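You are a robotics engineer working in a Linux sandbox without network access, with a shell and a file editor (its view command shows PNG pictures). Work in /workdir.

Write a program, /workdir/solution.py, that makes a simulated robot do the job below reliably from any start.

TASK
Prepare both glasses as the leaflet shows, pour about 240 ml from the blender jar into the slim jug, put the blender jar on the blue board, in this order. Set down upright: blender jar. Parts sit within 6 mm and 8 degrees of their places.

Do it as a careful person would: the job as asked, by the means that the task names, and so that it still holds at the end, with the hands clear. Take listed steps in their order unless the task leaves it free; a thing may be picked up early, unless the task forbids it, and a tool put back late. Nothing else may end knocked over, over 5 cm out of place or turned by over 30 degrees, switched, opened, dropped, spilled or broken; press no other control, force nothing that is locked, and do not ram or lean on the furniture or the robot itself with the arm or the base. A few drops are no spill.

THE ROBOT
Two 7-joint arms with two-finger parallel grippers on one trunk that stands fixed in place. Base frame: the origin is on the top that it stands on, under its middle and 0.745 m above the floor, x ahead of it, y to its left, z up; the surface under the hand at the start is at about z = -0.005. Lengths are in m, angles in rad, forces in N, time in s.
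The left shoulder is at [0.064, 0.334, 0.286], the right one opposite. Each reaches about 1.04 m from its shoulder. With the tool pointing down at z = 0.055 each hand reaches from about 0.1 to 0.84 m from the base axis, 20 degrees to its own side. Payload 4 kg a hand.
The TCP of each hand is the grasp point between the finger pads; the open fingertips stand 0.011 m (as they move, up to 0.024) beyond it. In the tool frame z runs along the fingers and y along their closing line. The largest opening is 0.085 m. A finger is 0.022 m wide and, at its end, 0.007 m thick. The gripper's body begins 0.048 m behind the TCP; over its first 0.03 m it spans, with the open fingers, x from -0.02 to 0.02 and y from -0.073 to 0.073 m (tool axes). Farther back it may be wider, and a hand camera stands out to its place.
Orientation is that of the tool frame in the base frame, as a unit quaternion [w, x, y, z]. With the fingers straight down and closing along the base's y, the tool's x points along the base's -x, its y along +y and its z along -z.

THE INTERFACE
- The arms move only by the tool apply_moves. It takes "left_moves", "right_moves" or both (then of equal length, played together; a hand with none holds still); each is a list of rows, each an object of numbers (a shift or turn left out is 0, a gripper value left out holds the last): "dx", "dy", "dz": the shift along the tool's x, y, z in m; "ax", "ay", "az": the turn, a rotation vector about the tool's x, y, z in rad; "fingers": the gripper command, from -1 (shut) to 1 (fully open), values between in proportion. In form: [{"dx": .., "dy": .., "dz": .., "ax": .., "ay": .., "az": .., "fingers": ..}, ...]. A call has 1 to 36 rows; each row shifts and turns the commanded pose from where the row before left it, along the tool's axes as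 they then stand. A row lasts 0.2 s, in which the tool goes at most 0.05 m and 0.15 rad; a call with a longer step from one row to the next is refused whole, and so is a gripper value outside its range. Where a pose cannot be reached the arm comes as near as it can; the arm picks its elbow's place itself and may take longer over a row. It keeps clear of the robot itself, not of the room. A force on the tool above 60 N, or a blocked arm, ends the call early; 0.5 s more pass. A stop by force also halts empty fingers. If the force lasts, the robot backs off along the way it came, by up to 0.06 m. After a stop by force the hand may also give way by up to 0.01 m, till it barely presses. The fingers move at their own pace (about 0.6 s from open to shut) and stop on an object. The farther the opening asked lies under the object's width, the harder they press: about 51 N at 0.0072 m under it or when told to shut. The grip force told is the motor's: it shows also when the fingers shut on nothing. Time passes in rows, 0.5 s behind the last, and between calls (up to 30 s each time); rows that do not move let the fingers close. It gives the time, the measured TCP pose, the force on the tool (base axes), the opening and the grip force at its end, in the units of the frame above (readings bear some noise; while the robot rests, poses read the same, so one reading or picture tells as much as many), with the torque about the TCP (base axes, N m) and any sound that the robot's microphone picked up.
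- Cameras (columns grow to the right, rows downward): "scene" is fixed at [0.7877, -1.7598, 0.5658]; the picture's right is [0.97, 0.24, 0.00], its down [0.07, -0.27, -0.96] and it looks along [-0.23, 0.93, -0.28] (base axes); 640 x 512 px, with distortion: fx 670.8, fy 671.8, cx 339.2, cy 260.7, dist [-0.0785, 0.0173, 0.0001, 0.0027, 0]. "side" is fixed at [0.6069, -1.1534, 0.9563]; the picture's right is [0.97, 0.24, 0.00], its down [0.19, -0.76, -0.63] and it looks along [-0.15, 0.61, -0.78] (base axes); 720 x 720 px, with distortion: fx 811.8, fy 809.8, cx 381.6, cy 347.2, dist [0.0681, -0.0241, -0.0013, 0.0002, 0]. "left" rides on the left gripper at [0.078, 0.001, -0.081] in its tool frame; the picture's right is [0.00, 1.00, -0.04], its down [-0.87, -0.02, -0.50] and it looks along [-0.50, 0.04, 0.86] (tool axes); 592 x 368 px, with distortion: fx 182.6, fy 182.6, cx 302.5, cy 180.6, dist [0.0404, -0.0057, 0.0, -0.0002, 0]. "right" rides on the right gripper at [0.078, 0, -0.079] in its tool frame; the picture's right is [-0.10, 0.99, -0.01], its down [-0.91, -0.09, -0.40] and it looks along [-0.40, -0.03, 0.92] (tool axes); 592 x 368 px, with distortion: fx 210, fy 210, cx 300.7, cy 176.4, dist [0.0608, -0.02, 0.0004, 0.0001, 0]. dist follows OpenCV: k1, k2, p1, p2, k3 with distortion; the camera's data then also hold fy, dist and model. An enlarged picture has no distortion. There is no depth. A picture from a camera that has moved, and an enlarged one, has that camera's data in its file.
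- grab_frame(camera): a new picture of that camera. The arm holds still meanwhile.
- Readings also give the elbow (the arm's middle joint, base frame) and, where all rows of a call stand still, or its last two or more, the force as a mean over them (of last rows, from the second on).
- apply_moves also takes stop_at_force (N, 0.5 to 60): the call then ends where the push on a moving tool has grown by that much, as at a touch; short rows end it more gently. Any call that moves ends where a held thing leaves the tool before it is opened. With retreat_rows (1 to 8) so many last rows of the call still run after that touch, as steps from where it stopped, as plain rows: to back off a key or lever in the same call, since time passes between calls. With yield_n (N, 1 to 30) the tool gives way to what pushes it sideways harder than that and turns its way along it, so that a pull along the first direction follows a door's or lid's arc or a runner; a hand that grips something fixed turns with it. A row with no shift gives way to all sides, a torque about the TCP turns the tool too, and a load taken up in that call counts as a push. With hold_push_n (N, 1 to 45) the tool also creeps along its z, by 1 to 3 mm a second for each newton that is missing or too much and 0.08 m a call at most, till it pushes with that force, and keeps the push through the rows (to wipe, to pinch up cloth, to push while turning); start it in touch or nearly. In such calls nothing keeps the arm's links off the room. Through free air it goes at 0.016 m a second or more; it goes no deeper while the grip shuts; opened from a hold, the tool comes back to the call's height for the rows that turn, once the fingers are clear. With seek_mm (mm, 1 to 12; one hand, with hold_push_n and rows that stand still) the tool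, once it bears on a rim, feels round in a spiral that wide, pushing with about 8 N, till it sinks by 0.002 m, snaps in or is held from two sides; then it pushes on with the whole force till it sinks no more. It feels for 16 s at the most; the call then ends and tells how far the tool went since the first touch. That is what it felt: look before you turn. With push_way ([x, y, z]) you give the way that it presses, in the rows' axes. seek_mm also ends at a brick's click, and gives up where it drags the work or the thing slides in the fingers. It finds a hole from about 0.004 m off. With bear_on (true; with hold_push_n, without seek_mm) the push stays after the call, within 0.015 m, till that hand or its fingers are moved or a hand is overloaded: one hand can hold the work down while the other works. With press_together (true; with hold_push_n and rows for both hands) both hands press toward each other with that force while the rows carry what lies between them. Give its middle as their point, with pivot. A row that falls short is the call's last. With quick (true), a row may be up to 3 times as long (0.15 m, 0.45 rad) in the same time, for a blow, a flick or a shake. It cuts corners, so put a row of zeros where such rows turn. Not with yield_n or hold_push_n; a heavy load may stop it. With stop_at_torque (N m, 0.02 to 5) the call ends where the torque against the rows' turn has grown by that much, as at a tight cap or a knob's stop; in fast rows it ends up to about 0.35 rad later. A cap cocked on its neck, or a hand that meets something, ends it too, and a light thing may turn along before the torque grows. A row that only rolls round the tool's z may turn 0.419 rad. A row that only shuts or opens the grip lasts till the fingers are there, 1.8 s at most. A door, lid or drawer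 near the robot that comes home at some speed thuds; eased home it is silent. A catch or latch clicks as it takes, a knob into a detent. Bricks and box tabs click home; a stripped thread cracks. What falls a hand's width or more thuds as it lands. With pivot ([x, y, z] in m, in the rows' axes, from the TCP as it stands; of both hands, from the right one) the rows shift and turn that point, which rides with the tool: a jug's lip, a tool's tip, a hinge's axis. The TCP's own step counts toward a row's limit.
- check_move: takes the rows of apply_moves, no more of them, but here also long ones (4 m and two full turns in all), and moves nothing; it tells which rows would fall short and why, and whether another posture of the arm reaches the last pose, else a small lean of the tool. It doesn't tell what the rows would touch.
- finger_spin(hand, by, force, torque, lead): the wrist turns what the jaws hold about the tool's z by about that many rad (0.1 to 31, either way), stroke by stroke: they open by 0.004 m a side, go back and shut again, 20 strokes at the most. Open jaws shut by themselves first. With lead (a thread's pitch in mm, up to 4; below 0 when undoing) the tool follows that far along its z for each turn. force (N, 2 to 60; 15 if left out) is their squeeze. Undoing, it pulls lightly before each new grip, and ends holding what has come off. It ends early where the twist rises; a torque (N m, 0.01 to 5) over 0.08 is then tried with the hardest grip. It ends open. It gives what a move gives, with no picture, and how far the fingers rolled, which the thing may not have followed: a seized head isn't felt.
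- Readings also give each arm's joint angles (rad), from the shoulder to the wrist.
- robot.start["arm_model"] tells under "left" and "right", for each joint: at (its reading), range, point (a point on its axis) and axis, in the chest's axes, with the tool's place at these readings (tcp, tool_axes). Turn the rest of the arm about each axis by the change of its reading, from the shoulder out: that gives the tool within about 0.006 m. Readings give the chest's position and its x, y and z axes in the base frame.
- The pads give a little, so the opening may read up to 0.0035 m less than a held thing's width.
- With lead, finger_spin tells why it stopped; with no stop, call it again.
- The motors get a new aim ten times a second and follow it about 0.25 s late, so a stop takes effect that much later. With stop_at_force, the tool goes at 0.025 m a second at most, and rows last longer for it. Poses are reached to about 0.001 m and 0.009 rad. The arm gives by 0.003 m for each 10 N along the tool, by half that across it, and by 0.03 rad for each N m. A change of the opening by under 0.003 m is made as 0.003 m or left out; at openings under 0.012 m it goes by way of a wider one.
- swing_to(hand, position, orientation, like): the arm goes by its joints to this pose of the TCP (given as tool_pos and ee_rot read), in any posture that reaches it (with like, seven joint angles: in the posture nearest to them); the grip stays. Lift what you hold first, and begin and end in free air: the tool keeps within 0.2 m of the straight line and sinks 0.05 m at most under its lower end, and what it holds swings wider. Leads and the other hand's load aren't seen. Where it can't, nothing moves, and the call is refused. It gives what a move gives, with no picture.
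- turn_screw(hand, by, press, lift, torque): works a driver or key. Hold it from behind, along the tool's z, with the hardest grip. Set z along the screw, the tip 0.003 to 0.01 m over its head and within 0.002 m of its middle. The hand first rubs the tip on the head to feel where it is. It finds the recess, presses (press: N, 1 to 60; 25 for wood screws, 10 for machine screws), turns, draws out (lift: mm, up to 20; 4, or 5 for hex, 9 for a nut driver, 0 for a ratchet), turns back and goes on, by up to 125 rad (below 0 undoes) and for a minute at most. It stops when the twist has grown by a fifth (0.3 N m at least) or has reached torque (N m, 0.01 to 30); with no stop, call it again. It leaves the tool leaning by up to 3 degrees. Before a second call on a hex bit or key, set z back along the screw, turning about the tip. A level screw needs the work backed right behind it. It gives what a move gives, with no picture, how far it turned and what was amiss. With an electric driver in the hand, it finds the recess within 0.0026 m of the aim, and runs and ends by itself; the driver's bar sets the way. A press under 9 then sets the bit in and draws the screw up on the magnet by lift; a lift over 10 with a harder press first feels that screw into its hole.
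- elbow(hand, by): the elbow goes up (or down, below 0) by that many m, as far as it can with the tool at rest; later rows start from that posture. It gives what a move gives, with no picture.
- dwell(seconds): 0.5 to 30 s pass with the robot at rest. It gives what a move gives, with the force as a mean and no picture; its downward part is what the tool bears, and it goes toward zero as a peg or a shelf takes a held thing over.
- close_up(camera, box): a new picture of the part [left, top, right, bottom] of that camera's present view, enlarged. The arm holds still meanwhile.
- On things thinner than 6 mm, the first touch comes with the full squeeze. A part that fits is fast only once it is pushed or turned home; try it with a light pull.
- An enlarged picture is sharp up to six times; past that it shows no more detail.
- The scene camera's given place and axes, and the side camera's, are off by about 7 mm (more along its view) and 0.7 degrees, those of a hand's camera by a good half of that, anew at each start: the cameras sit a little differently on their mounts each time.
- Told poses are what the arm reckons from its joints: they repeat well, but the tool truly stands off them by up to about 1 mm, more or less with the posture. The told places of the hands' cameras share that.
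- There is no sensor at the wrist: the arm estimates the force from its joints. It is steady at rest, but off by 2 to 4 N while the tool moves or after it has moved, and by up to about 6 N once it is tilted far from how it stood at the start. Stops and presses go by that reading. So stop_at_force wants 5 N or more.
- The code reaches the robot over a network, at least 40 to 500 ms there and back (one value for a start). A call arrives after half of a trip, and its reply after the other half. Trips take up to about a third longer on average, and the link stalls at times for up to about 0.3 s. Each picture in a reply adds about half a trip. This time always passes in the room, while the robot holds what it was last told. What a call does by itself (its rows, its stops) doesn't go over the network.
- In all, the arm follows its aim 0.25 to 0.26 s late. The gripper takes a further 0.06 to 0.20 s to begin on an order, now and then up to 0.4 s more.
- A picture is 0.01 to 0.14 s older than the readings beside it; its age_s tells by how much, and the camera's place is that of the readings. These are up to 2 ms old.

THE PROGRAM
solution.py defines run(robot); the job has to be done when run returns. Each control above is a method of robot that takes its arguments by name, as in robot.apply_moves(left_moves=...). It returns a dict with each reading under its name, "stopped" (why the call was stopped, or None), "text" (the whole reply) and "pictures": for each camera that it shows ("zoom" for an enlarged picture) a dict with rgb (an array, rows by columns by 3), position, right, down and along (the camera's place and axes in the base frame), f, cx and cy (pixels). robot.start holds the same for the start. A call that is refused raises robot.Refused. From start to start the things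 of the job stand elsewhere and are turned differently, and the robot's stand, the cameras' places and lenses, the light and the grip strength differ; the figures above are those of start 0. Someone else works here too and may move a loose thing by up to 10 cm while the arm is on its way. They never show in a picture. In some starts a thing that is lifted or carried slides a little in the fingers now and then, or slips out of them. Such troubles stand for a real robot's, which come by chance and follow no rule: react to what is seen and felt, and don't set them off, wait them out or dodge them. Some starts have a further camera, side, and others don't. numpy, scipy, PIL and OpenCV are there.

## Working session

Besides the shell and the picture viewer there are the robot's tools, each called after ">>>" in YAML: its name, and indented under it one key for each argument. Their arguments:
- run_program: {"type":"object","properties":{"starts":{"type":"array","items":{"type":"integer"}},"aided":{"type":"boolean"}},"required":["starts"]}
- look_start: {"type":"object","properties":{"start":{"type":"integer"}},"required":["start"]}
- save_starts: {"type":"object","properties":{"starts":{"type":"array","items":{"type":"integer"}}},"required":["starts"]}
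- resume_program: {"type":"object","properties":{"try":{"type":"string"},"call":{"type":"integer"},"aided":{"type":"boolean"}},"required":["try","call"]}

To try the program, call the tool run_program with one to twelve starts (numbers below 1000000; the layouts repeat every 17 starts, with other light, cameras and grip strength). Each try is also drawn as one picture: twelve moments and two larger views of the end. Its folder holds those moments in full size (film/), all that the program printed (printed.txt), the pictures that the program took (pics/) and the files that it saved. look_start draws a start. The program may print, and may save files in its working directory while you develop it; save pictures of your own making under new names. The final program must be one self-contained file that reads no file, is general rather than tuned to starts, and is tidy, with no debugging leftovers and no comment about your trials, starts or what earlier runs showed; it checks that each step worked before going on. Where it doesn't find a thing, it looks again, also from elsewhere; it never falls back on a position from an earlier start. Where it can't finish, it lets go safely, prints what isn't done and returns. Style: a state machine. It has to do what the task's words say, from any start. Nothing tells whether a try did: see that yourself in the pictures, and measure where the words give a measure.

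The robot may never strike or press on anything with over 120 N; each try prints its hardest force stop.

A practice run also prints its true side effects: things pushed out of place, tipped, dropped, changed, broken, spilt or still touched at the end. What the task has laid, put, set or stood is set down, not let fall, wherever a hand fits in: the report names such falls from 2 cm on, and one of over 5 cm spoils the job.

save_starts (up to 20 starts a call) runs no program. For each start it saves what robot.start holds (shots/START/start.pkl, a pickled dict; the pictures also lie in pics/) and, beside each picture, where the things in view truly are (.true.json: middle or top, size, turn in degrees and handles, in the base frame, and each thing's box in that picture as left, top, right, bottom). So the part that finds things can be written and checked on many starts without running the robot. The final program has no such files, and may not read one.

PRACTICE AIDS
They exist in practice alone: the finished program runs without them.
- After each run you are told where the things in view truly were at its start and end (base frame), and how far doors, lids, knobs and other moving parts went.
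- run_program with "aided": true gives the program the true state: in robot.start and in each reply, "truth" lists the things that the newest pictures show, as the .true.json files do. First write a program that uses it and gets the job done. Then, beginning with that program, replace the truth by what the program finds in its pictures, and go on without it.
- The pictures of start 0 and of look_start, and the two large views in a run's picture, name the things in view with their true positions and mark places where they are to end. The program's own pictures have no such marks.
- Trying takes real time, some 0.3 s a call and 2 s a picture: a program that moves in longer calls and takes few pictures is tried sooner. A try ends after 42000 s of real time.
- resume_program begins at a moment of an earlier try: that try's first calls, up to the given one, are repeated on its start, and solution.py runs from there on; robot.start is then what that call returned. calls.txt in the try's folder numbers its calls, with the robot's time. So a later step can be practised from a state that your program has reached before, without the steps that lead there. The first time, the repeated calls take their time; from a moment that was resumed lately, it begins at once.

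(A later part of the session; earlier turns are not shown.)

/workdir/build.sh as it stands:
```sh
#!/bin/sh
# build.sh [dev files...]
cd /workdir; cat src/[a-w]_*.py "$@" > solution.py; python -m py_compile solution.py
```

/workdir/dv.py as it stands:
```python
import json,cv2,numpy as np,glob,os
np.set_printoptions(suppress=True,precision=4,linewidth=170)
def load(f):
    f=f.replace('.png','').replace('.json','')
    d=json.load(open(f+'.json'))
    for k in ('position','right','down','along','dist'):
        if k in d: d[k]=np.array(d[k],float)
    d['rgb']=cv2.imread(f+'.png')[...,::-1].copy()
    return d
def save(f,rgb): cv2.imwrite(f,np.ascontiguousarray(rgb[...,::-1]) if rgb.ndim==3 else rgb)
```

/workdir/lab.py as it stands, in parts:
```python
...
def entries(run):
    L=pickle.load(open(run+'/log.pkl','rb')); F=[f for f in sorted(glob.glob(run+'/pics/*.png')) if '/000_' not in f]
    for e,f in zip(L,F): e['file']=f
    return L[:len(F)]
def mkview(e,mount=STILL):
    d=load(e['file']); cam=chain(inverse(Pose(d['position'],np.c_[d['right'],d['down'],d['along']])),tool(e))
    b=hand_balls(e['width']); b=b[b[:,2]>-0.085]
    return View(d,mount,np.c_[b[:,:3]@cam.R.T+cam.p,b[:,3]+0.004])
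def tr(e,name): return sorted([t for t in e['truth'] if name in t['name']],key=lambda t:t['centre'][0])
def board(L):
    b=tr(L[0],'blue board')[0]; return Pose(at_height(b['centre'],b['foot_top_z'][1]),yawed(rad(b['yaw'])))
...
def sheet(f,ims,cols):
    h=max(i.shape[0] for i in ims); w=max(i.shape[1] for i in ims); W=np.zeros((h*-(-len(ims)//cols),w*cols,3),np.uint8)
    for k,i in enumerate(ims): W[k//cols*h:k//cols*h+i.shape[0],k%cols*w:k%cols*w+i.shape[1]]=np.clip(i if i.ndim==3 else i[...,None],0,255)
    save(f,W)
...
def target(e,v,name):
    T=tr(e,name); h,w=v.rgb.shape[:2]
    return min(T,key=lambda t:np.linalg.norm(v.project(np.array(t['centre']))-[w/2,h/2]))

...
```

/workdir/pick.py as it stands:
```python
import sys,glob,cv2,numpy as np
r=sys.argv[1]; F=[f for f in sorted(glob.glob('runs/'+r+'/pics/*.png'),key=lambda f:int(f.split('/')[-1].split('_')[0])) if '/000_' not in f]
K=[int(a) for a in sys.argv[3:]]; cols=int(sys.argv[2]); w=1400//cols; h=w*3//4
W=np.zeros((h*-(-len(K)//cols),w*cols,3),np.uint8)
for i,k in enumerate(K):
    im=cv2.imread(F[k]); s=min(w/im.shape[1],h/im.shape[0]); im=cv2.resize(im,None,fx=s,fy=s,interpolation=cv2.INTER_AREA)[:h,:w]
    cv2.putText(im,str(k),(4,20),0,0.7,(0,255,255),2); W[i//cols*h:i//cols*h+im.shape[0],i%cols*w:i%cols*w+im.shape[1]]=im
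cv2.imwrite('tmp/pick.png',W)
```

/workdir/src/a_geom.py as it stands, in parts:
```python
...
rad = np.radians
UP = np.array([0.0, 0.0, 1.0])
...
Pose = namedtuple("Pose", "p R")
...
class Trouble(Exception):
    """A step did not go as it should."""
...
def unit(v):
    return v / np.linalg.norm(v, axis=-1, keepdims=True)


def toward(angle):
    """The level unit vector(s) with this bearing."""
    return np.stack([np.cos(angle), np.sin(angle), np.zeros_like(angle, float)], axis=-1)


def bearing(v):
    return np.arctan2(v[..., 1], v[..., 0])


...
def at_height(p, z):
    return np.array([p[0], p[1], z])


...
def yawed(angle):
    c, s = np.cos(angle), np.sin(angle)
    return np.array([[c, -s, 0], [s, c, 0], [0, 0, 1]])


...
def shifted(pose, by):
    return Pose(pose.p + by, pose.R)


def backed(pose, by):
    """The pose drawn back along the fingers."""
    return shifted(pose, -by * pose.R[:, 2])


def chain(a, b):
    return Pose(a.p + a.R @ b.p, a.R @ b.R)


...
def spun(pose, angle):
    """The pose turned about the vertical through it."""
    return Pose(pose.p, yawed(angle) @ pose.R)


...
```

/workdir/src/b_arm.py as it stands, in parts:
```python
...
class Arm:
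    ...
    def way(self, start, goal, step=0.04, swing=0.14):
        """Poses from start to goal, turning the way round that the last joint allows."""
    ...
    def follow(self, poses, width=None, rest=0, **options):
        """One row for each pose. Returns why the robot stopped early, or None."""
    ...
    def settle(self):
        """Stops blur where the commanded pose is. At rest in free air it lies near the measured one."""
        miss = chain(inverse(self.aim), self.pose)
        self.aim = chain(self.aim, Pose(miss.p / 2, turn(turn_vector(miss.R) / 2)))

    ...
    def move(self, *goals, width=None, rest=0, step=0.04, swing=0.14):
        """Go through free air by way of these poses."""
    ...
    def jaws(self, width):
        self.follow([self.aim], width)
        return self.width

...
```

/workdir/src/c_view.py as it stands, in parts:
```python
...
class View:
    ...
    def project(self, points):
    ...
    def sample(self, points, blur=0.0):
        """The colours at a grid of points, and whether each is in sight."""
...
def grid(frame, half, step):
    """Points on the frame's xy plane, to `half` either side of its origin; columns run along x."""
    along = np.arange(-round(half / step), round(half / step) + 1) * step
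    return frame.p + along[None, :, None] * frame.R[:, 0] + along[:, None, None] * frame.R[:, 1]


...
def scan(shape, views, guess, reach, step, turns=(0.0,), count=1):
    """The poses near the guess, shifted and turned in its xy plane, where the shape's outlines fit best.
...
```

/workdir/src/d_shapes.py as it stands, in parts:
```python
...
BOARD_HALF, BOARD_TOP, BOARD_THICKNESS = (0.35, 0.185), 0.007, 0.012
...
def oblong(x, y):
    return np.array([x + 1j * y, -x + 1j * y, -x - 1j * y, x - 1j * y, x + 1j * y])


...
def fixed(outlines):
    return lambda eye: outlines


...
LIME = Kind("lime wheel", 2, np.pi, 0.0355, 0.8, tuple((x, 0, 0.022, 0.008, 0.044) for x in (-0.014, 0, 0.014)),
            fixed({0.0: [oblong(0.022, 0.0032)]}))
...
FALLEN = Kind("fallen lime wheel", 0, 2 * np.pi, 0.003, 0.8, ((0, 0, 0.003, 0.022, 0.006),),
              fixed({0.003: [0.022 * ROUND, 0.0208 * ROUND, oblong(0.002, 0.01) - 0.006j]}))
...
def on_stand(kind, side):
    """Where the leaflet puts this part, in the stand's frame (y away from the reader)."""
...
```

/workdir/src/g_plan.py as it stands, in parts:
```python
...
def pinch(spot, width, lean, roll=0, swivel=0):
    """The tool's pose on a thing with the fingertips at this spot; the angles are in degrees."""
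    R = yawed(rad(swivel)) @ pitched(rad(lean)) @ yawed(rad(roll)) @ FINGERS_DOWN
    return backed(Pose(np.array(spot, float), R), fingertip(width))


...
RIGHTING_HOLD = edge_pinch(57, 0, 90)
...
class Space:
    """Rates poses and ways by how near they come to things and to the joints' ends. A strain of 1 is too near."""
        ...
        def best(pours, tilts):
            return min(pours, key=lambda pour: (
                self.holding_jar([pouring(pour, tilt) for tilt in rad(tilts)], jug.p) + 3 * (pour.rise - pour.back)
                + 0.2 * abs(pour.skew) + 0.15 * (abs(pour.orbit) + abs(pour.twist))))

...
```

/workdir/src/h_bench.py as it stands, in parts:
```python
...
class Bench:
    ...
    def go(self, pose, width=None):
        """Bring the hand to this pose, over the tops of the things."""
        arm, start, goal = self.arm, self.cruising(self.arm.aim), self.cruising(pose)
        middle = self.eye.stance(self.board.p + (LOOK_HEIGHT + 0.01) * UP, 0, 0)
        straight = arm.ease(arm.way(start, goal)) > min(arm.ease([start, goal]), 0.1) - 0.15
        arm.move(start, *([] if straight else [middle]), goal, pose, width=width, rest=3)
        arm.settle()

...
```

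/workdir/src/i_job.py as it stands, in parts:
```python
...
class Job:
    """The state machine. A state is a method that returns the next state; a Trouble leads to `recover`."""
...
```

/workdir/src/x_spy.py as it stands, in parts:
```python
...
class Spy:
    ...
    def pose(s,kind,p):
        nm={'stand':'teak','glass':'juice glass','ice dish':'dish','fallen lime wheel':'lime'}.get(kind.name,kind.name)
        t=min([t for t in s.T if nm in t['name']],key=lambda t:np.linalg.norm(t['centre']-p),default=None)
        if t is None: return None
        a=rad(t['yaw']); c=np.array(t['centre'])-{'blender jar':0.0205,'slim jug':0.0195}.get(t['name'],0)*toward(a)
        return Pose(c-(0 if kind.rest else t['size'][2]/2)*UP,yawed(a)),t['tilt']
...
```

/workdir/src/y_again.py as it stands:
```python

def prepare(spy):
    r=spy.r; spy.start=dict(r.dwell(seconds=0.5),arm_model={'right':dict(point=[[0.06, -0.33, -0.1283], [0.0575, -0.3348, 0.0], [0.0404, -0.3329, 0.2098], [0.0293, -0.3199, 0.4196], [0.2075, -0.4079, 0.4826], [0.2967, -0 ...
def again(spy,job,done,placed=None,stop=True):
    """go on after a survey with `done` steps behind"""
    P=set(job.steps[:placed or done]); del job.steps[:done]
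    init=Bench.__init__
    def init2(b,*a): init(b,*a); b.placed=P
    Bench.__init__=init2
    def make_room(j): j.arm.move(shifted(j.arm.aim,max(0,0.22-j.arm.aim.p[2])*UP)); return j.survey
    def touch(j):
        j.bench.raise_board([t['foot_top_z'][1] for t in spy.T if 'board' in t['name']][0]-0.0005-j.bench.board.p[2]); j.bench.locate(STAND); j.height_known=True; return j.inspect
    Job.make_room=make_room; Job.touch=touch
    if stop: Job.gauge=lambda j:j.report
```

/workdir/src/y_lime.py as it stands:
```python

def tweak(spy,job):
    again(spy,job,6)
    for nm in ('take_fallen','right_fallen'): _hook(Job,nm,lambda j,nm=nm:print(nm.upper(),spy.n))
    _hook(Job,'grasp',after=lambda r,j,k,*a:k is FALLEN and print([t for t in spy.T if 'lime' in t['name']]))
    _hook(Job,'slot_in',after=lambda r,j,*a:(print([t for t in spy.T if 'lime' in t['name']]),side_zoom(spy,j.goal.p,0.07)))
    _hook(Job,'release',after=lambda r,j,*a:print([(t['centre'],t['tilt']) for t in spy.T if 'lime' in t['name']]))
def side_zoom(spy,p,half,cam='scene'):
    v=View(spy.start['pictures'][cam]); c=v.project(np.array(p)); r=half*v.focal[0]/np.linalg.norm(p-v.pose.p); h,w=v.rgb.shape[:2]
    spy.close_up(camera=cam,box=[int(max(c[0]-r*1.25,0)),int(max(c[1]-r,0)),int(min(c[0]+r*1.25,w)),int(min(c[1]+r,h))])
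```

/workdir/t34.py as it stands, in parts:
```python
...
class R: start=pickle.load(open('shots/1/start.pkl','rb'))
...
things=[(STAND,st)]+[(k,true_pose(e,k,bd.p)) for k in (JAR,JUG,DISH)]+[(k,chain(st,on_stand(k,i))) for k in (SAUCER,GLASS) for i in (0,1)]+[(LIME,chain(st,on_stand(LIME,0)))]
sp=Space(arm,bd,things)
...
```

```bash
cd /workdir && cat > src/y_edge.py <<'EOF'

_tw=tweak
def tweak(spy,job):
    _tw(spy,job); arm=job.arm; touch=Job.touch
    def truth():
        t=[t for t in spy.T if 'lime' in t['name'] and t['tilt']>45][0]
        return Pose(at_height(t['centre'],job.bench.board.p[2]+0.003),yawed(rad(t['yaw'])))
    def touch2(j):
        r=touch(j); j.bench.loose[FALLEN]=[truth()]; return r
    Job.touch=touch2
    def show(tag):
        r=spy.close_up(camera='right',box=[220,170,380,280])
        t=min([t for t in spy.T if 'lime' in t['name']],key=lambda t:np.linalg.norm(t['centre']-arm.pose.p))
        print(' ',tag,spy.n,((arm.pose.p-arm.aim.p)*1000).round(1),arm.width,arm.squeeze,arm.force,t['tilt'],t['yaw'],t['foot_top_z'],'in tool',((t['centre']-arm.pose.p)@arm.pose.R*1000).round(1))
    grasp=Job.grasp
    def grasp2(j,kind,hold,pose):
        if hold is not RIGHTING_HOLD: return grasp(j,kind,hold,pose)
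        for lean,off,dz in ((0,0,0),(30,0.0075,0),(45,0.0075,0),(45,0.005,0),(57,0.004,0),(57,0.006,0.001),(57,0.0095,0)):
            print('TRY',lean,off,dz)
            tool=chain(truth(),pinch((0,-off,0.011*np.sin(rad(lean))-0.0025+dz),0.044,lean,0,90))
            if lean==0: j.bench.go(backed(tool,0.03),0.054)
            else: arm.move(shifted(tool,0.02*UP),rest=3); arm.settle()
            arm.move(tool,step=0.006,rest=1); show('there')
            arm.jaws(0.040); show('shut')
            arm.follow(arm.way(arm.aim,shifted(tool,0.008*UP),0.004),rest=1); show('up')
            arm.follow(arm.way(arm.aim,shifted(tool,0.001*UP if arm.width>0.042 else 0.008*UP),0.004)); arm.jaws(0.054); arm.move(shifted(tool,0.025*UP),rest=2); show('left')
        raise Trouble('end')
    Job.grasp=grasp2
MOST_TROUBLES=0
EOF
./build.sh src/x_spy.py src/y_again.py src/y_lime.py src/y_edge.py
```

```text
(no output)
```

>>> resume_program:
  try: "029_start103"
  call: 216
  aided: true

```text
start 103: the program ran to its end; ended at 759 s after 122 calls; force stops 0; side effects: none; picture: runs/037_start103/film.png
truly, at the start (base frame, m): teak glass stand middle [0.483, -0.57, 0.01], turned -54.0 degrees; steel glass saucer middle [0.313, -0.577, 0.011], turned 139.0 degrees; juice glass middle [0.387, -0.373, 0.041], turned -11.0 degrees; big ice cube middle [0.445, -0.728, 0.021], turned 89.0 degrees; lime wheel middle [0.248, -0.37, 0.038], turned -138.0 degrees; steel glass saucer middle [0.212, -0.485, 0.011], turned 163.0 degrees; juice glass middle [0.579, -0.767, 0.041], turned 159.0 degrees; big ice cube middle [0.389, -0.723, 0.021], turned -156.0 degrees; lime wheel middle [0.292, -0.331, 0.038], turned -138.0 degrees; blender jar middle [0.685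, -0.66, 0.059], turned 82.0 degrees; slim jug middle [0.59, -0.529, 0.07], turned 148.0 degrees; blue board middle [0.452, -0.577, -0.004], turned -48.0 degrees; basket middle [0.443, 0.07, 0.005], turned 131.0 degrees; napkin middle [0.284, -0.069, 0.005], its own corners [[0.299, -0.122, -0.009], [0.209, -0.076, 0.013], [0.227, -0.078, 0.004], [0.377, -0.075, -0.009]], 29% lying open
truly, at the end (base frame, m): teak glass stand middle [0.483, -0.57, 0.01], turned -54.0 degrees; steel glass saucer middle [0.519, -0.618, 0.023], turned 103.0 degrees; juice glass middle [0.447, -0.518, 0.057], turned -24.0 degrees; big ice cube middle [0.519, -0.618, 0.037], turned -54.0 degrees; lime wheel middle [0.509, -0.806, 0.005], turned 118.0 degrees; steel glass saucer middle [0.447, -0.519, 0.023], turned 143.0 degrees; juice glass middle [0.519, -0.618, 0.057], turned -152.0 degrees; big ice cube middle [0.446, -0.518, 0.037], turned -51.0 degrees; lime wheel middle [0.292, -0.331, 0.038], turned -138.0 degrees; blender jar middle [0.685, -0.66, 0.059], turned 82.0 degrees; slim jug middle [0.59, -0.529, 0.07], turned 148.0 degrees; blue board middle [0.453, -0.577, -0.004], turned -48.0 degrees; oval ice dish middle [0.417, -0.73, 0.008], turned -175.0 degrees; small steel cup middle [0.27, -0.35, 0.022], turned -48.0 degrees; juice leaflet middle [0.691, -0.344, 0.123], turned -47.0 degrees; napkin middle [0.284, -0.069, 0.005], its own corners [[0.299, -0.122, -0.009], [0.209, -0.076, 0.013], [0.227, -0.078, 0.004], [0.377, -0.075, -0.009]], 29% lying open
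truly, parts that move: yellow sweet box right front ear turns from 90 (shut) to 0 (open) degrees: -0 at the start, -0 to -0 on the way, -0 at the end; yellow sweet box inner wall turns from 90 (shut) to 0 (open) degrees: 0 at the start, 0 to 0 on the way, 0 at the end
```

```bash
cd /workdir && grep -v "^\[{" runs/037_start103/printed.txt | cut -c1-160 | sed -n 18,70p | grep -v "^END"
```

```text
TAKE_FALLEN 41
TRY 0 0 0
  there 44 [ 0.   0.1 -0.3] 0.054 0.0 [ 1.2  0.5 -0.1] 90 119.0 [0.002, 0.009] in tool [-0.1  0.1 18.8]
  shut 46 [-0.5  0.2 -1. ] 0.0508 3.5 [ 2.4 -0.8 -0.6] 90 119.0 [0.001, 0.011] in tool [ 0.3  0.6 17.1]
  up 48 [0.1 0.  4.1] 0.0353 13.9 [-2.2  4.7 12.6] 90 119.0 [0.002, 0.009] in tool [ 0.3 -1.  31.2]
!!STOP 49 671.4 stopped in row 1 (right hand): the held thing left the tool; the commanded pose is now the measured one
  left 52 [ 0.   0.1 -0.2] 0.054 0.1 [-0.1 -0.2 -0.2] 90 119.0 [0.002, 0.009] in tool [ 0.3 -0.9 43.9]
TRY 30 0.0075 0
  there 55 [ 0.  -0.5 -0.1] 0.054 0.0 [1.1 0.5 0.2] 90 119.0 [0.002, 0.009] in tool [-7.5 -0.4 20.6]
  shut 57 [ 0.4 -1.3  6.3] 0.0409 14.3 [-1.1  1.7  5.3] 90 119.0 [0.002, 0.009] in tool [-12.2  -2.5  25.3]
!!STOP 58 682.8 stopped in row 3 (right hand): the held thing left the tool; the commanded pose is now the measured one
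  up 59 [0. 0. 0.] 0.04 0.0 [ 1.5 -0.4 -2.2] 90 119.0 [0.002, 0.009] in tool [-13.3  -2.9  26.4]
  left 63 [ 0.4 -0.1 -0.2] 0.054 0.0 [ 1.6  0.6 -1.4] 90 119.0 [0.002, 0.009] in tool [-21.9  -3.4  41.1]
TRY 45 0.0075 0
  there 66 [ 0. -0. -0.] 0.054 0.1 [ 1.3  1.  -1.6] 90 119.0 [0.002, 0.009] in tool [-8.7 -0.  20.2]
!!STOP 67 694.8 stopped in row 1 (right hand): the held thing left the tool; the commanded pose is now the measured one
  shut 68 [0. 0. 0.] 0.0403 11.6 [0.9 2.9 4.6] 90 120.0 [-0.001, 0.015] in tool [-13.2  -1.1  22.5]
  up 70 [ 0.8 -0.3 -0.7] 0.0396 8.5 [2.5 0.1 3.1] 90 120.0 [-0.001, 0.015] in tool [-13.5  -1.2  22.9]
  left 74 [-0.4  0.9 -4.5] 0.0544 0.1 [ 1.9 -1.2 -2.1] 90 120.0 [0.002, 0.009] in tool [-24.7   0.9  33.1]
TRY 45 0.005 0
  there 77 [ 0.3 -0.2 -0.9] 0.0544 1.2 [-0.3  0.   1.3] 90 120.0 [0.002, 0.009] in tool [-6.3 -0.3 21.2]
  shut 79 [ 0.  -1.2  0.7] 0.0436 17.8 [1.5 0.  3.2] 90 120.0 [0.002, 0.009] in tool [-6.9 -1.1 22.9]
!!STOP 80 710.1 stopped in row 4 (right hand): the held thing left the tool; the commanded pose is now the measured one
  up 81 [0. 0. 0.] 0.038 0.3 [0.9 0.7 0.2] 91 118.0 [0.002, 0.009] in tool [-9.3 -2.  27.7]
  left 85 [-0.1 -0.3  0.1] 0.054 0.0 [ 1.8 -0.3 -1.7] 90 118.0 [0.002, 0.009] in tool [-22.8  -2.3  41.5]
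TRY 57 0.004 0
  there 88 [ 0.1 -0.4 -0.2] 0.054 0.0 [ 1.4 -0.4 -1.9] 90 118.0 [0.002, 0.009] in tool [-7.2 -0.3 22.2]
  shut 90 [ 0.3 -0.4  2.5] 0.0432 16.8 [1.4 1.3 0.6] 90 119.0 [0.001, 0.01] in tool [-8.4 -1.3 23.4]
!!STOP 91 722.8 stopped in row 4 (right hand): the held thing left the tool; the commanded pose is now the measured one
  up 92 [0. 0. 0.] 0.0403 0.0 [ 2.1  0.5 -2.8] 90 119.0 [0.002, 0.009] in tool [-15.   -1.6  25.7]
  left 96 [-0.3  0.2  0. ] 0.0544 0.1 [ 1.8  0.8 -2.4] 90 119.0 [0.002, 0.009] in tool [-28.9  -1.5  34.9]
TRY 57 0.006 0.001
  there 99 [ 0.2 -0.4  0.3] 0.0544 0.1 [ 2.7  0.9 -1.8] 90 119.0 [0.002, 0.009] in tool [-9.6 -0.4 21.2]
  shut 101 [ 0.4 -0.4  5.5] 0.0409 14.5 [1.3 0.7 5.8] 90 119.0 [0.002, 0.009] in tool [-15.4  -0.8  22. ]
  up 103 [-0.3 -0.2  0.1] 0.0383 4.2 [ 1.4  0.4 -2.4] 90 119.0 [-0.002, 0.017] in tool [-15.2  -0.6  21.5]
  left 107 [-0.4 -0.   0. ] 0.054 0.1 [ 3.4  0.7 -1.5] 90 119.0 [0.002, 0.009] in tool [-33.1  -0.4  30.4]
TRY 57 0.0095 0
  there 110 [-0.1  0.3 -0.1] 0.054 0.0 [ 2.2  1.1 -1.7] 90 119.0 [0.002, 0.009] in tool [-10.4   0.3  17.4]
  shut 112 [ 0.2 -0.4  6.2] 0.0403 23.3 [-3.1  2.8  8.8] 90 119.0 [0.002, 0.009] in tool [-15.9  -1.9  20.5]
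  up 114 [-0.4 -0.1 -0.6] 0.0409 2.8 [ 2.2  0.5 -2.4] 90 118.0 [0.001, 0.014] in tool [-15.6  -0.9  19.4]
  left 118 [-0.3 -0.  -0.3] 0.0544 0.0 [ 0.7 -0.1 -1.3] 90 118.0 [0.002, 0.009] in tool [-32.6  -0.5  28.7]
take_fallen: end
GIVE_UP 118 t752 lime wheel0
WITHDRAW 118 t752 lime wheel0
Not done: the left lime wheel is not in its place; the right lime wheel is not in its place; the left ice cube is not in its place; the right ice cube is not in
FIN 119 758.8 19.817759478
                                                                                                                                                                
```

```bash
cd /workdir && python - <<'EOF'
from lab import *
L=entries('runs/037_start103')
print([(i+2,e['n']) for i,e in enumerate(L) if 40<e['n']<82])
import os
K=[i+2 for i,e in enumerate(L) if e['n'] in (44,46,48,57,66,68,77,79)]
os.system('python pick.py 037_start103 4 '+' '.join(map(str,K)))
EOF
```

```text
[(16, 41), (17, 44), (18, 46), (19, 48), (20, 52), (21, 55), (22, 57), (23, 59), (24, 63), (25, 66), (26, 68), (27, 70), (28, 74), (29, 77), (30, 79), (31, 81)]
```

View /workdir/tmp/pick.png

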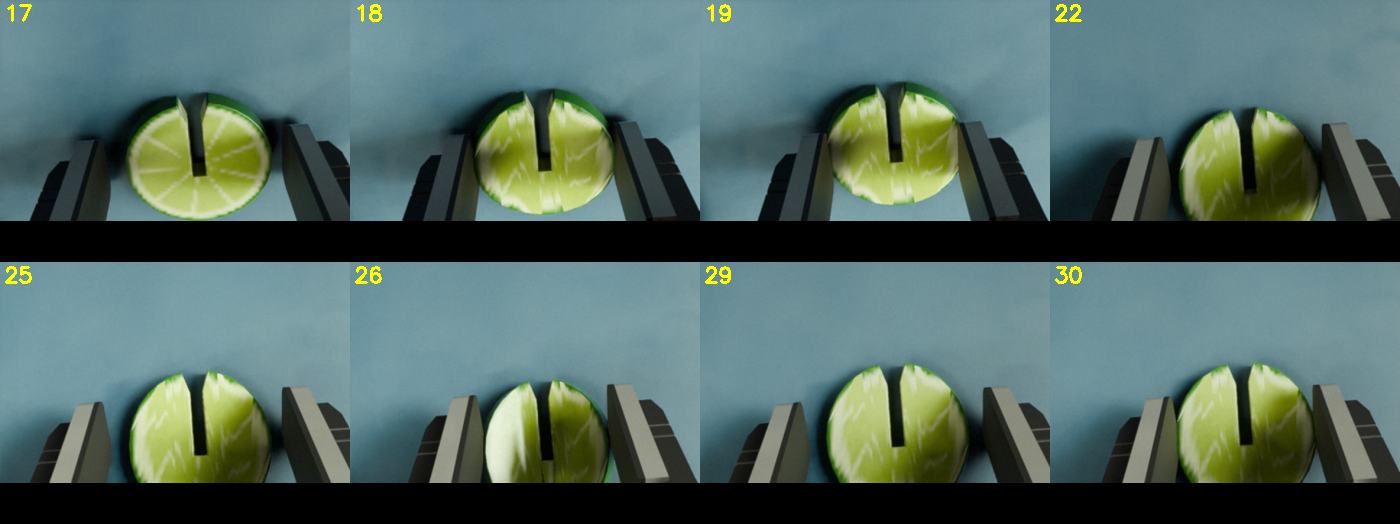

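```bash
cd /workdir
python - <<'EOF'
from lab import *
import json
ims=[]
for run in ('runs/027_start7','runs/027_start8','runs/027_start12','runs/027_start26'):
    L=entries(run); best={}
    for e in L:
        if e['tag'] not in ('gauge','take_jar','lift_jar','aim_jar'): continue
        v=mkview(e,Pose(*e['mount'])); h,w=v.rgb.shape[:2]
        for i,t in enumerate(tr(e,'lime')):
            p=np.array(t['centre']); c=v.project(p); d=np.linalg.norm(p-v.pose.p); r=0.03*v.focal[0]/d
            face=abs(unit(p-v.pose.p)@toward(rad(t['yaw']+90)))
            if r<c[0]<w-r and r<c[1]<h-r and face*r>best.get(i,(0,))[0]:
                best[i]=(face*r,cv2.resize(v.rgb[int(c[1]-r):int(c[1]+r),int(c[0]-r):int(c[0]+r)],(200,200)))
    print(run,{k:round(b[0]) for k,b in best.items()}); ims+=[b[1] for b in best.values()]
    for e in [e for e in L if e['tag']=='inspect'][-2:]:
        v=mkview(e,Pose(*e['mount'])); t=target(e,v,'lime'); p=np.array(t['centre']); c=v.project(p); r=0.03*v.focal[0]/np.linalg.norm(p-v.pose.p)
        ims.append(cv2.resize(v.rgb[max(0,int(c[1]-r)):int(c[1]+r),max(0,int(c[0]-r)):int(c[0]+r)],(200,200)))
sheet('tmp/pick.png',ims,6)
EOF
```

```text
runs/027_start7 {0: 9, 1: 0}
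runs/027_start8 {1: 29}
runs/027_start12 {1: 29}
runs/027_start26 {1: 21}
```

View /workdir/tmp/pick.png

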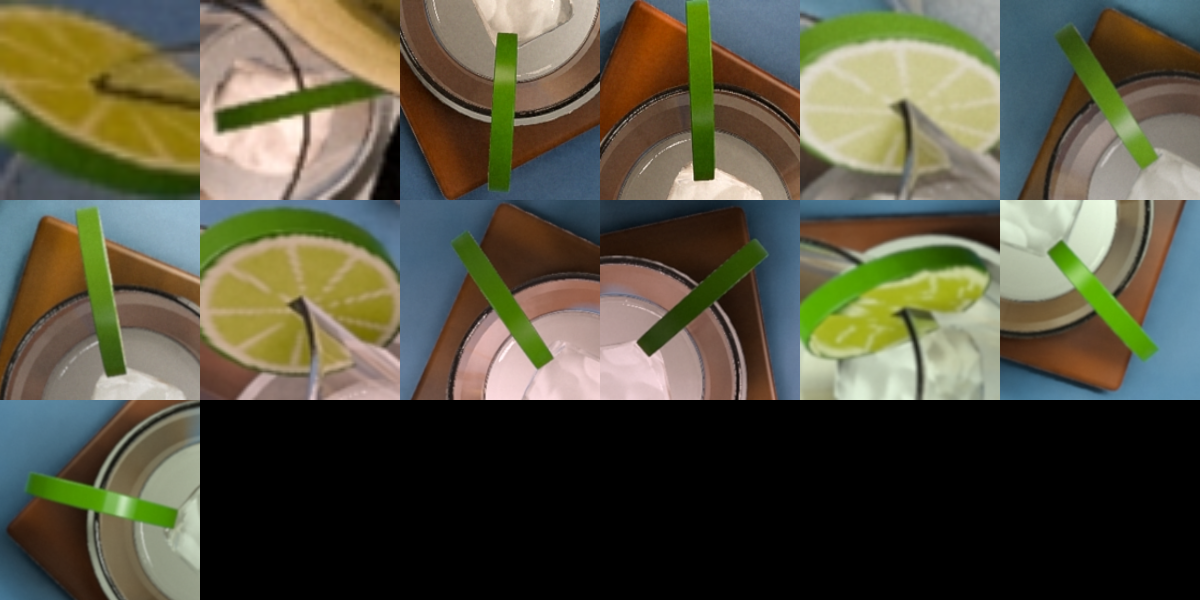

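```bash
cd /workdir && grep -n -A16 "FETCH.*lime" runs/027_start26/printed.txt | cut -c1-140 | head -44; for r in runs/02[4-7]_start*; do echo $r $(grep -B3 slot_in $r/printed.txt | grep -o "short.*" | tr '\n' ' ') $(grep slot_in $r/printed.txt | grep -o "w 0[^ ]* [0-9.]* F [^]]*]" | tr '\n' ' '); done
```

```text
81:FETCH 125 t311 lime wheel0
82-   127 fit lime wheel 1.31 [ 6.8 -0.4] 89 true[-0.4 -0.2  0.8] y0 t0
83-   127 strain 0.76
84-   129 fit lime wheel 1.10 [ 5. -1.] -1 true[-4.6  1.   0.8] y1 t0
85-   131 grasp b-30 s0 f0 w 0.006 90.8 F [ 0.9 -2.6  0.3] true[0.1 0.4 1. ] y-0 t0 j3 -0.2
86-PLACE 131 t328 lime wheel0
87-   133 carry b-30 s0 f0 w 0.006 91.2 F [ 0.8 -0.2 -0.6] true[0.  0.4 0.3] y-0 t0 j3 0.1
88-   135 slot_in b-30 s0 f0 w 0.006 90.7 F [0.  0.  0.7] true[ 0.2 -0.4  0.6] y-0 t0 j3 0.1
89-   139 fit glass 1.36 [-1.7  0.5] -0 true[ 0.4 -0.2 -0.2] y0 t0
90-   139 fit lime wheel 1.35 [-0.1 -0.3] -0 true[-0.6 -0.2 -0.2] y-0 t0
91-   141 fit glass 1.41 [ 0.4 -1.2] -0 true[ 0.3  0.4 -0.2] y-0 t0
92:FETCH 141 t355 lime wheel1
93-   143 fit lime wheel 1.50 [ 5.  -1.6] 89 true[ 0.3 -0.3  0.8] y0 t0
94-   143 strain 0.94
95-   145 fit lime wheel 1.32 [ 1.3 -0. ] -0 true[-1.  -0.4  0.8] y1 t0
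96-   147 grasp b10 s0 f0 w 0.006 25.7 F [2.4 0.4 0. ] true[ 0.4 -0.3  0.5] y0 t0 j3 0.5
97-PLACE 147 t369 lime wheel1
98-   149 carry b10 s0 f0 w 0.006 25.3 F [-0.2  0.3  1.1] true[0.2 0.1 0.2] y1 t0 j3 0.2
99-   151 slot_in b10 s0 f0 w 0.006 26.1 F [2.8 1.  4.2] true[-0.2 -0.3  0.2] y1 t0 j3 0.1
100-   157 fit glass 1.34 [-1.2 -2. ] -0 true[ 0.6 -0.4 -0.2] y-0 t0
101-   157 fit lime wheel 1.18 [-0.1  1.3] 0 true[ 0.6 -0.2 -0.2] y-1 t0
102-   159 fit glass 1.34 [-1.6  0.4] -0 true[ 0.2 -0.  -0.2] y0 t0
103-   159 fit ice cube 0.90 [ 0.4 -2.9] -0 true[-0.   0.1  0.3] y0 t0
104-   161 fit glass 1.35 [-1.  -2.1] -0 true[ 0.4 -0.3 -0.2] y-0 t0
105-   161 fit ice cube 0.75 [-1.1  2.2] -1 true[-0.   0.3  0.3] y1 t0
106-GAUGE 161 t403 
107-   163 fit blender jar 1.45 [-0.3  1.1] 4 true[-0.1  0.2  0.8] y-1 t0
108-   165 fit blender jar 1.29 [0.6 0. ] 0 true[-0.7  0.2  0.8] y-1 t0
runs/024_start15 short 25.6 short 25.4 short 27.6 w 0.006 51.2 F [-0.5 -2.7 0. ] w 0.006 49.8 F [ 1.9 -0.2 2.4] w 0.006 49.7 F [ 1. -0.7 1.4]
runs/024_start6 w 0.0059 77.4 F [-2.6 0.2 -0.4] w 0.0059 77.2 F [-1.2 1.8 -2. ]
runs/025_start6
runs/026_start10 w 0.0059 88.1 F [-1.2 -1.7 1.4] w 0.0059 87.9 F [0.8 0.5 3. ]
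runs/026_start16 w 0.006 63.3 F [ 0.5 -1.4 2.6] w 0.006 63.1 F [-0.6 -1.1 3.8] w 0.006 62.7 F [-0.4 -1. 2.1]
runs/026_start23 short 26.4 short 26.6 w 0.0059 73.5 F [-0.3 -0.3 2.4] w 0.0059 73.8 F [-1.4 -0.2 0.3]
runs/026_start26 short 4.9 w 0.006 26.3 F [ 0.1 -0.5 0.9] w 0.006 90.8 F [ 0.7 -0.7 1.5]
runs/027_start10 short 25.9 short 25.9 w 0.0059 88.4 F [-1.5 -0.1 2.1] w 0.0059 88.2 F [ 0.7 -2.1 0.7]
runs/027_start12 short 25.4 short 25.4 short 27.3 short 27.3 short 1.6 w 0.006 32.1 F [0.1 1. 0.8] w 0.006 32.4 F [1.3 2.3 3. ]
runs/027_start23 w 0.0059 73.9 F [-0.7 1.3 1.8] w 0.0059 73.5 F [-1. -0.6 4.7]
runs/027_start26 w 0.006 90.7 F [0. 0. 0.7] w 0.006 26.1 F [2.8 1. 4.2]
runs/027_start7 short 2.1 w 0.006 24.3 F [ 0.3 -0.9 2.9] w 0.006 24.9 F [-0.1 0.4 1. ]
runs/027_start8 short 21.0 short 21.0 w 0.0061 36.9 F [-0.5 -0.4 0.1] w 0.0061 36.0 F [-0.1 0.6 1.2]
```

```bash
cd /workdir && cat > faces.py <<'EOF'
from lab import *
ims=[]
for run in sys.argv[1:]:
    try: L=entries(run)
    except Exception: continue
    best={}
    n0=[int(l.split()[0]) for l in open(run+'/printed.txt') if ' slot_in ' in l]
    if len(n0)<2: continue
    for e in L:
        if e['n']<n0[0]: continue
        v=None
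        for i,t in enumerate(sorted([t for t in tr(e,'lime') if t['centre'][2]>0.07],key=lambda t:t['centre'][0])):
            v=v or mkview(e,Pose(*e['mount'])); h,w=v.rgb.shape[:2]
            p=np.array(t['centre']); c=v.project(p); d=np.linalg.norm(p-v.pose.p); r=0.03*v.focal[0]/d
            face=abs(unit(p-v.pose.p)@toward(rad(t['yaw']+90)))
            if r<c[0]<w-r and r<c[1]<h-r and face*r>best.get(i,(4,))[0]:
                im=cv2.resize(v.rgb[int(c[1]-r):int(c[1]+r),int(c[0]-r):int(c[0]+r)],(130,130)); cv2.putText(im,run[5:].replace('start','')+' '+str(i),(2,12),0,0.45,(255,0,0),1)
                best[i]=(face*r,im)
    ims+=[b[1] for b in best.values()]
sheet('tmp/pick.png',ims,10)
EOF
python faces.py runs/020_* runs/02[4-7]_start*
```

```text
(no output)
```

View /workdir/tmp/pick.png

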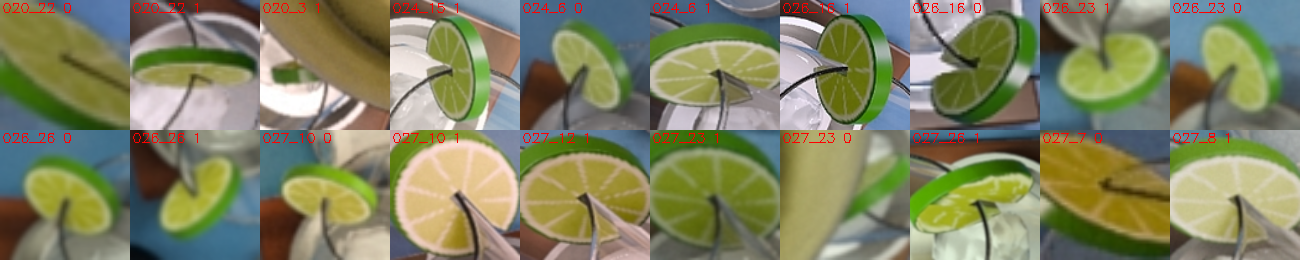

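```bash
cd /workdir && cat > t35.py <<'EOF'
from t34 import *
for lean in (50,55):
  for roll in (-90,90):
    H=pinch((0,0.002,0.0009),0.025,lean,roll,90)
    print(lean,roll,np.array([sp.grasp(LIME,chain(bd,Pose(np.array([x,0.007-BOARD_HALF[1],0.003]),yawed(np.pi))),H) for x in np.arange(-0.3,0.31,0.04)]))
S=backed(pinch((0,0,0),0.006,0),0.013)
for i in (0,1):
    sp2=Space(arm,bd,things[:-1] if i==0 else things)
    print([round(sp2.grasp(LIME,spun(chain(st,on_stand(LIME,i)),a),S),2) for a in (0,np.pi)])
for run in sorted(glob.glob('runs/02[4-7]_start*')):
    try: L=entries(run); b=board(L)
    except Exception: continue
    V=[mkview(e,Pose(*L[-1]['mount'])) for e in L if e['tag']=='survey' and e['kw']=={'camera':'right'}][1:9]
    if len(V)<8: continue
    f=scan(fixed({0.0:[oblong(*BOARD_HALF)]}),V,shifted(b,np.array([0.011,0.007,0])),0.1,0.003,rad(np.arange(-6,6.1,0.5)))[0].pose
    g=chain(f,Pose(np.array([0.15,-BOARD_HALF[1],0]),np.eye(3)))
    ims=[v.sample(grid(g,0.04,0.0005))[0][::-1] for v in V[2:3]]
    for im in ims: im[80,::4]=(255,0,0)
    globals().setdefault('I',[]).extend(ims)
    print(run[5:],((f.p-b.p)@b.R*1000).round(1),round(np.degrees(bearing((b.R.T@f.R)[:,0])),1),tr(L[0],'blue board')[0]['size'])
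sheet('tmp/pick.png',I,6)
EOF
python t35.py
```

```text
50 -90 [  0.2    0.13   0.08   0.05   0.03   0.01   0.01   0.02   0.35   0.04   0.09   0.14   0.3   12.73  50.83 219.94]
50 90 [  0.2    0.13   0.08   0.05   0.03   0.01   0.01   0.02   0.35   0.04   0.09   0.14   0.3   12.73  50.83 219.94]
55 -90 [  0.13   0.09   0.06   0.03   0.02   0.01   0.02   0.03   0.32   0.06   0.12   0.2    0.87  19.38  77.36 334.75]
55 90 [  0.13   0.09   0.06   0.03   0.02   0.01   0.02   0.03   0.32   0.06   0.12   0.2    0.87  19.38  77.36 334.75]
[np.float64(0.03), np.float64(0.03)]
[np.float64(2.84), np.float64(0.01)]
024_start15 [-1.4  1.  -0. ] -0.3 [0.7, 0.37, 0.012]
024_start6 [ 0.8 -0.2 -0. ] 0.5 [0.7, 0.37, 0.012]
026_start10 [-2.8 -2.   0. ] -0.1 [0.7, 0.37, 0.012]
026_start16 [-0.5 -1.7 -0. ] 0.2 [0.7, 0.37, 0.012]
026_start23 [ 0.5  0.5 -0. ] 0.6 [0.7, 0.37, 0.012]
026_start26 [-0.4 -0.2 -0. ] 0.6 [0.7, 0.37, 0.012]
027_start10 [-2.7 -2.1  0. ] -0.2 [0.7, 0.37, 0.012]
027_start12 [-2.  -0.4 -0. ] -0.8 [0.7, 0.37, 0.012]
027_start23 [ 0.5  0.6 -0. ] 0.6 [0.7, 0.37, 0.012]
027_start26 [-0.3 -0.3 -0. ] 0.6 [0.7, 0.37, 0.012]
027_start7 [-1.  2.  0.] 0.5 [0.7, 0.37, 0.012]
027_start8 [ 0.2 -1.8 -0. ] 0.3 [0.7, 0.37, 0.012]
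```

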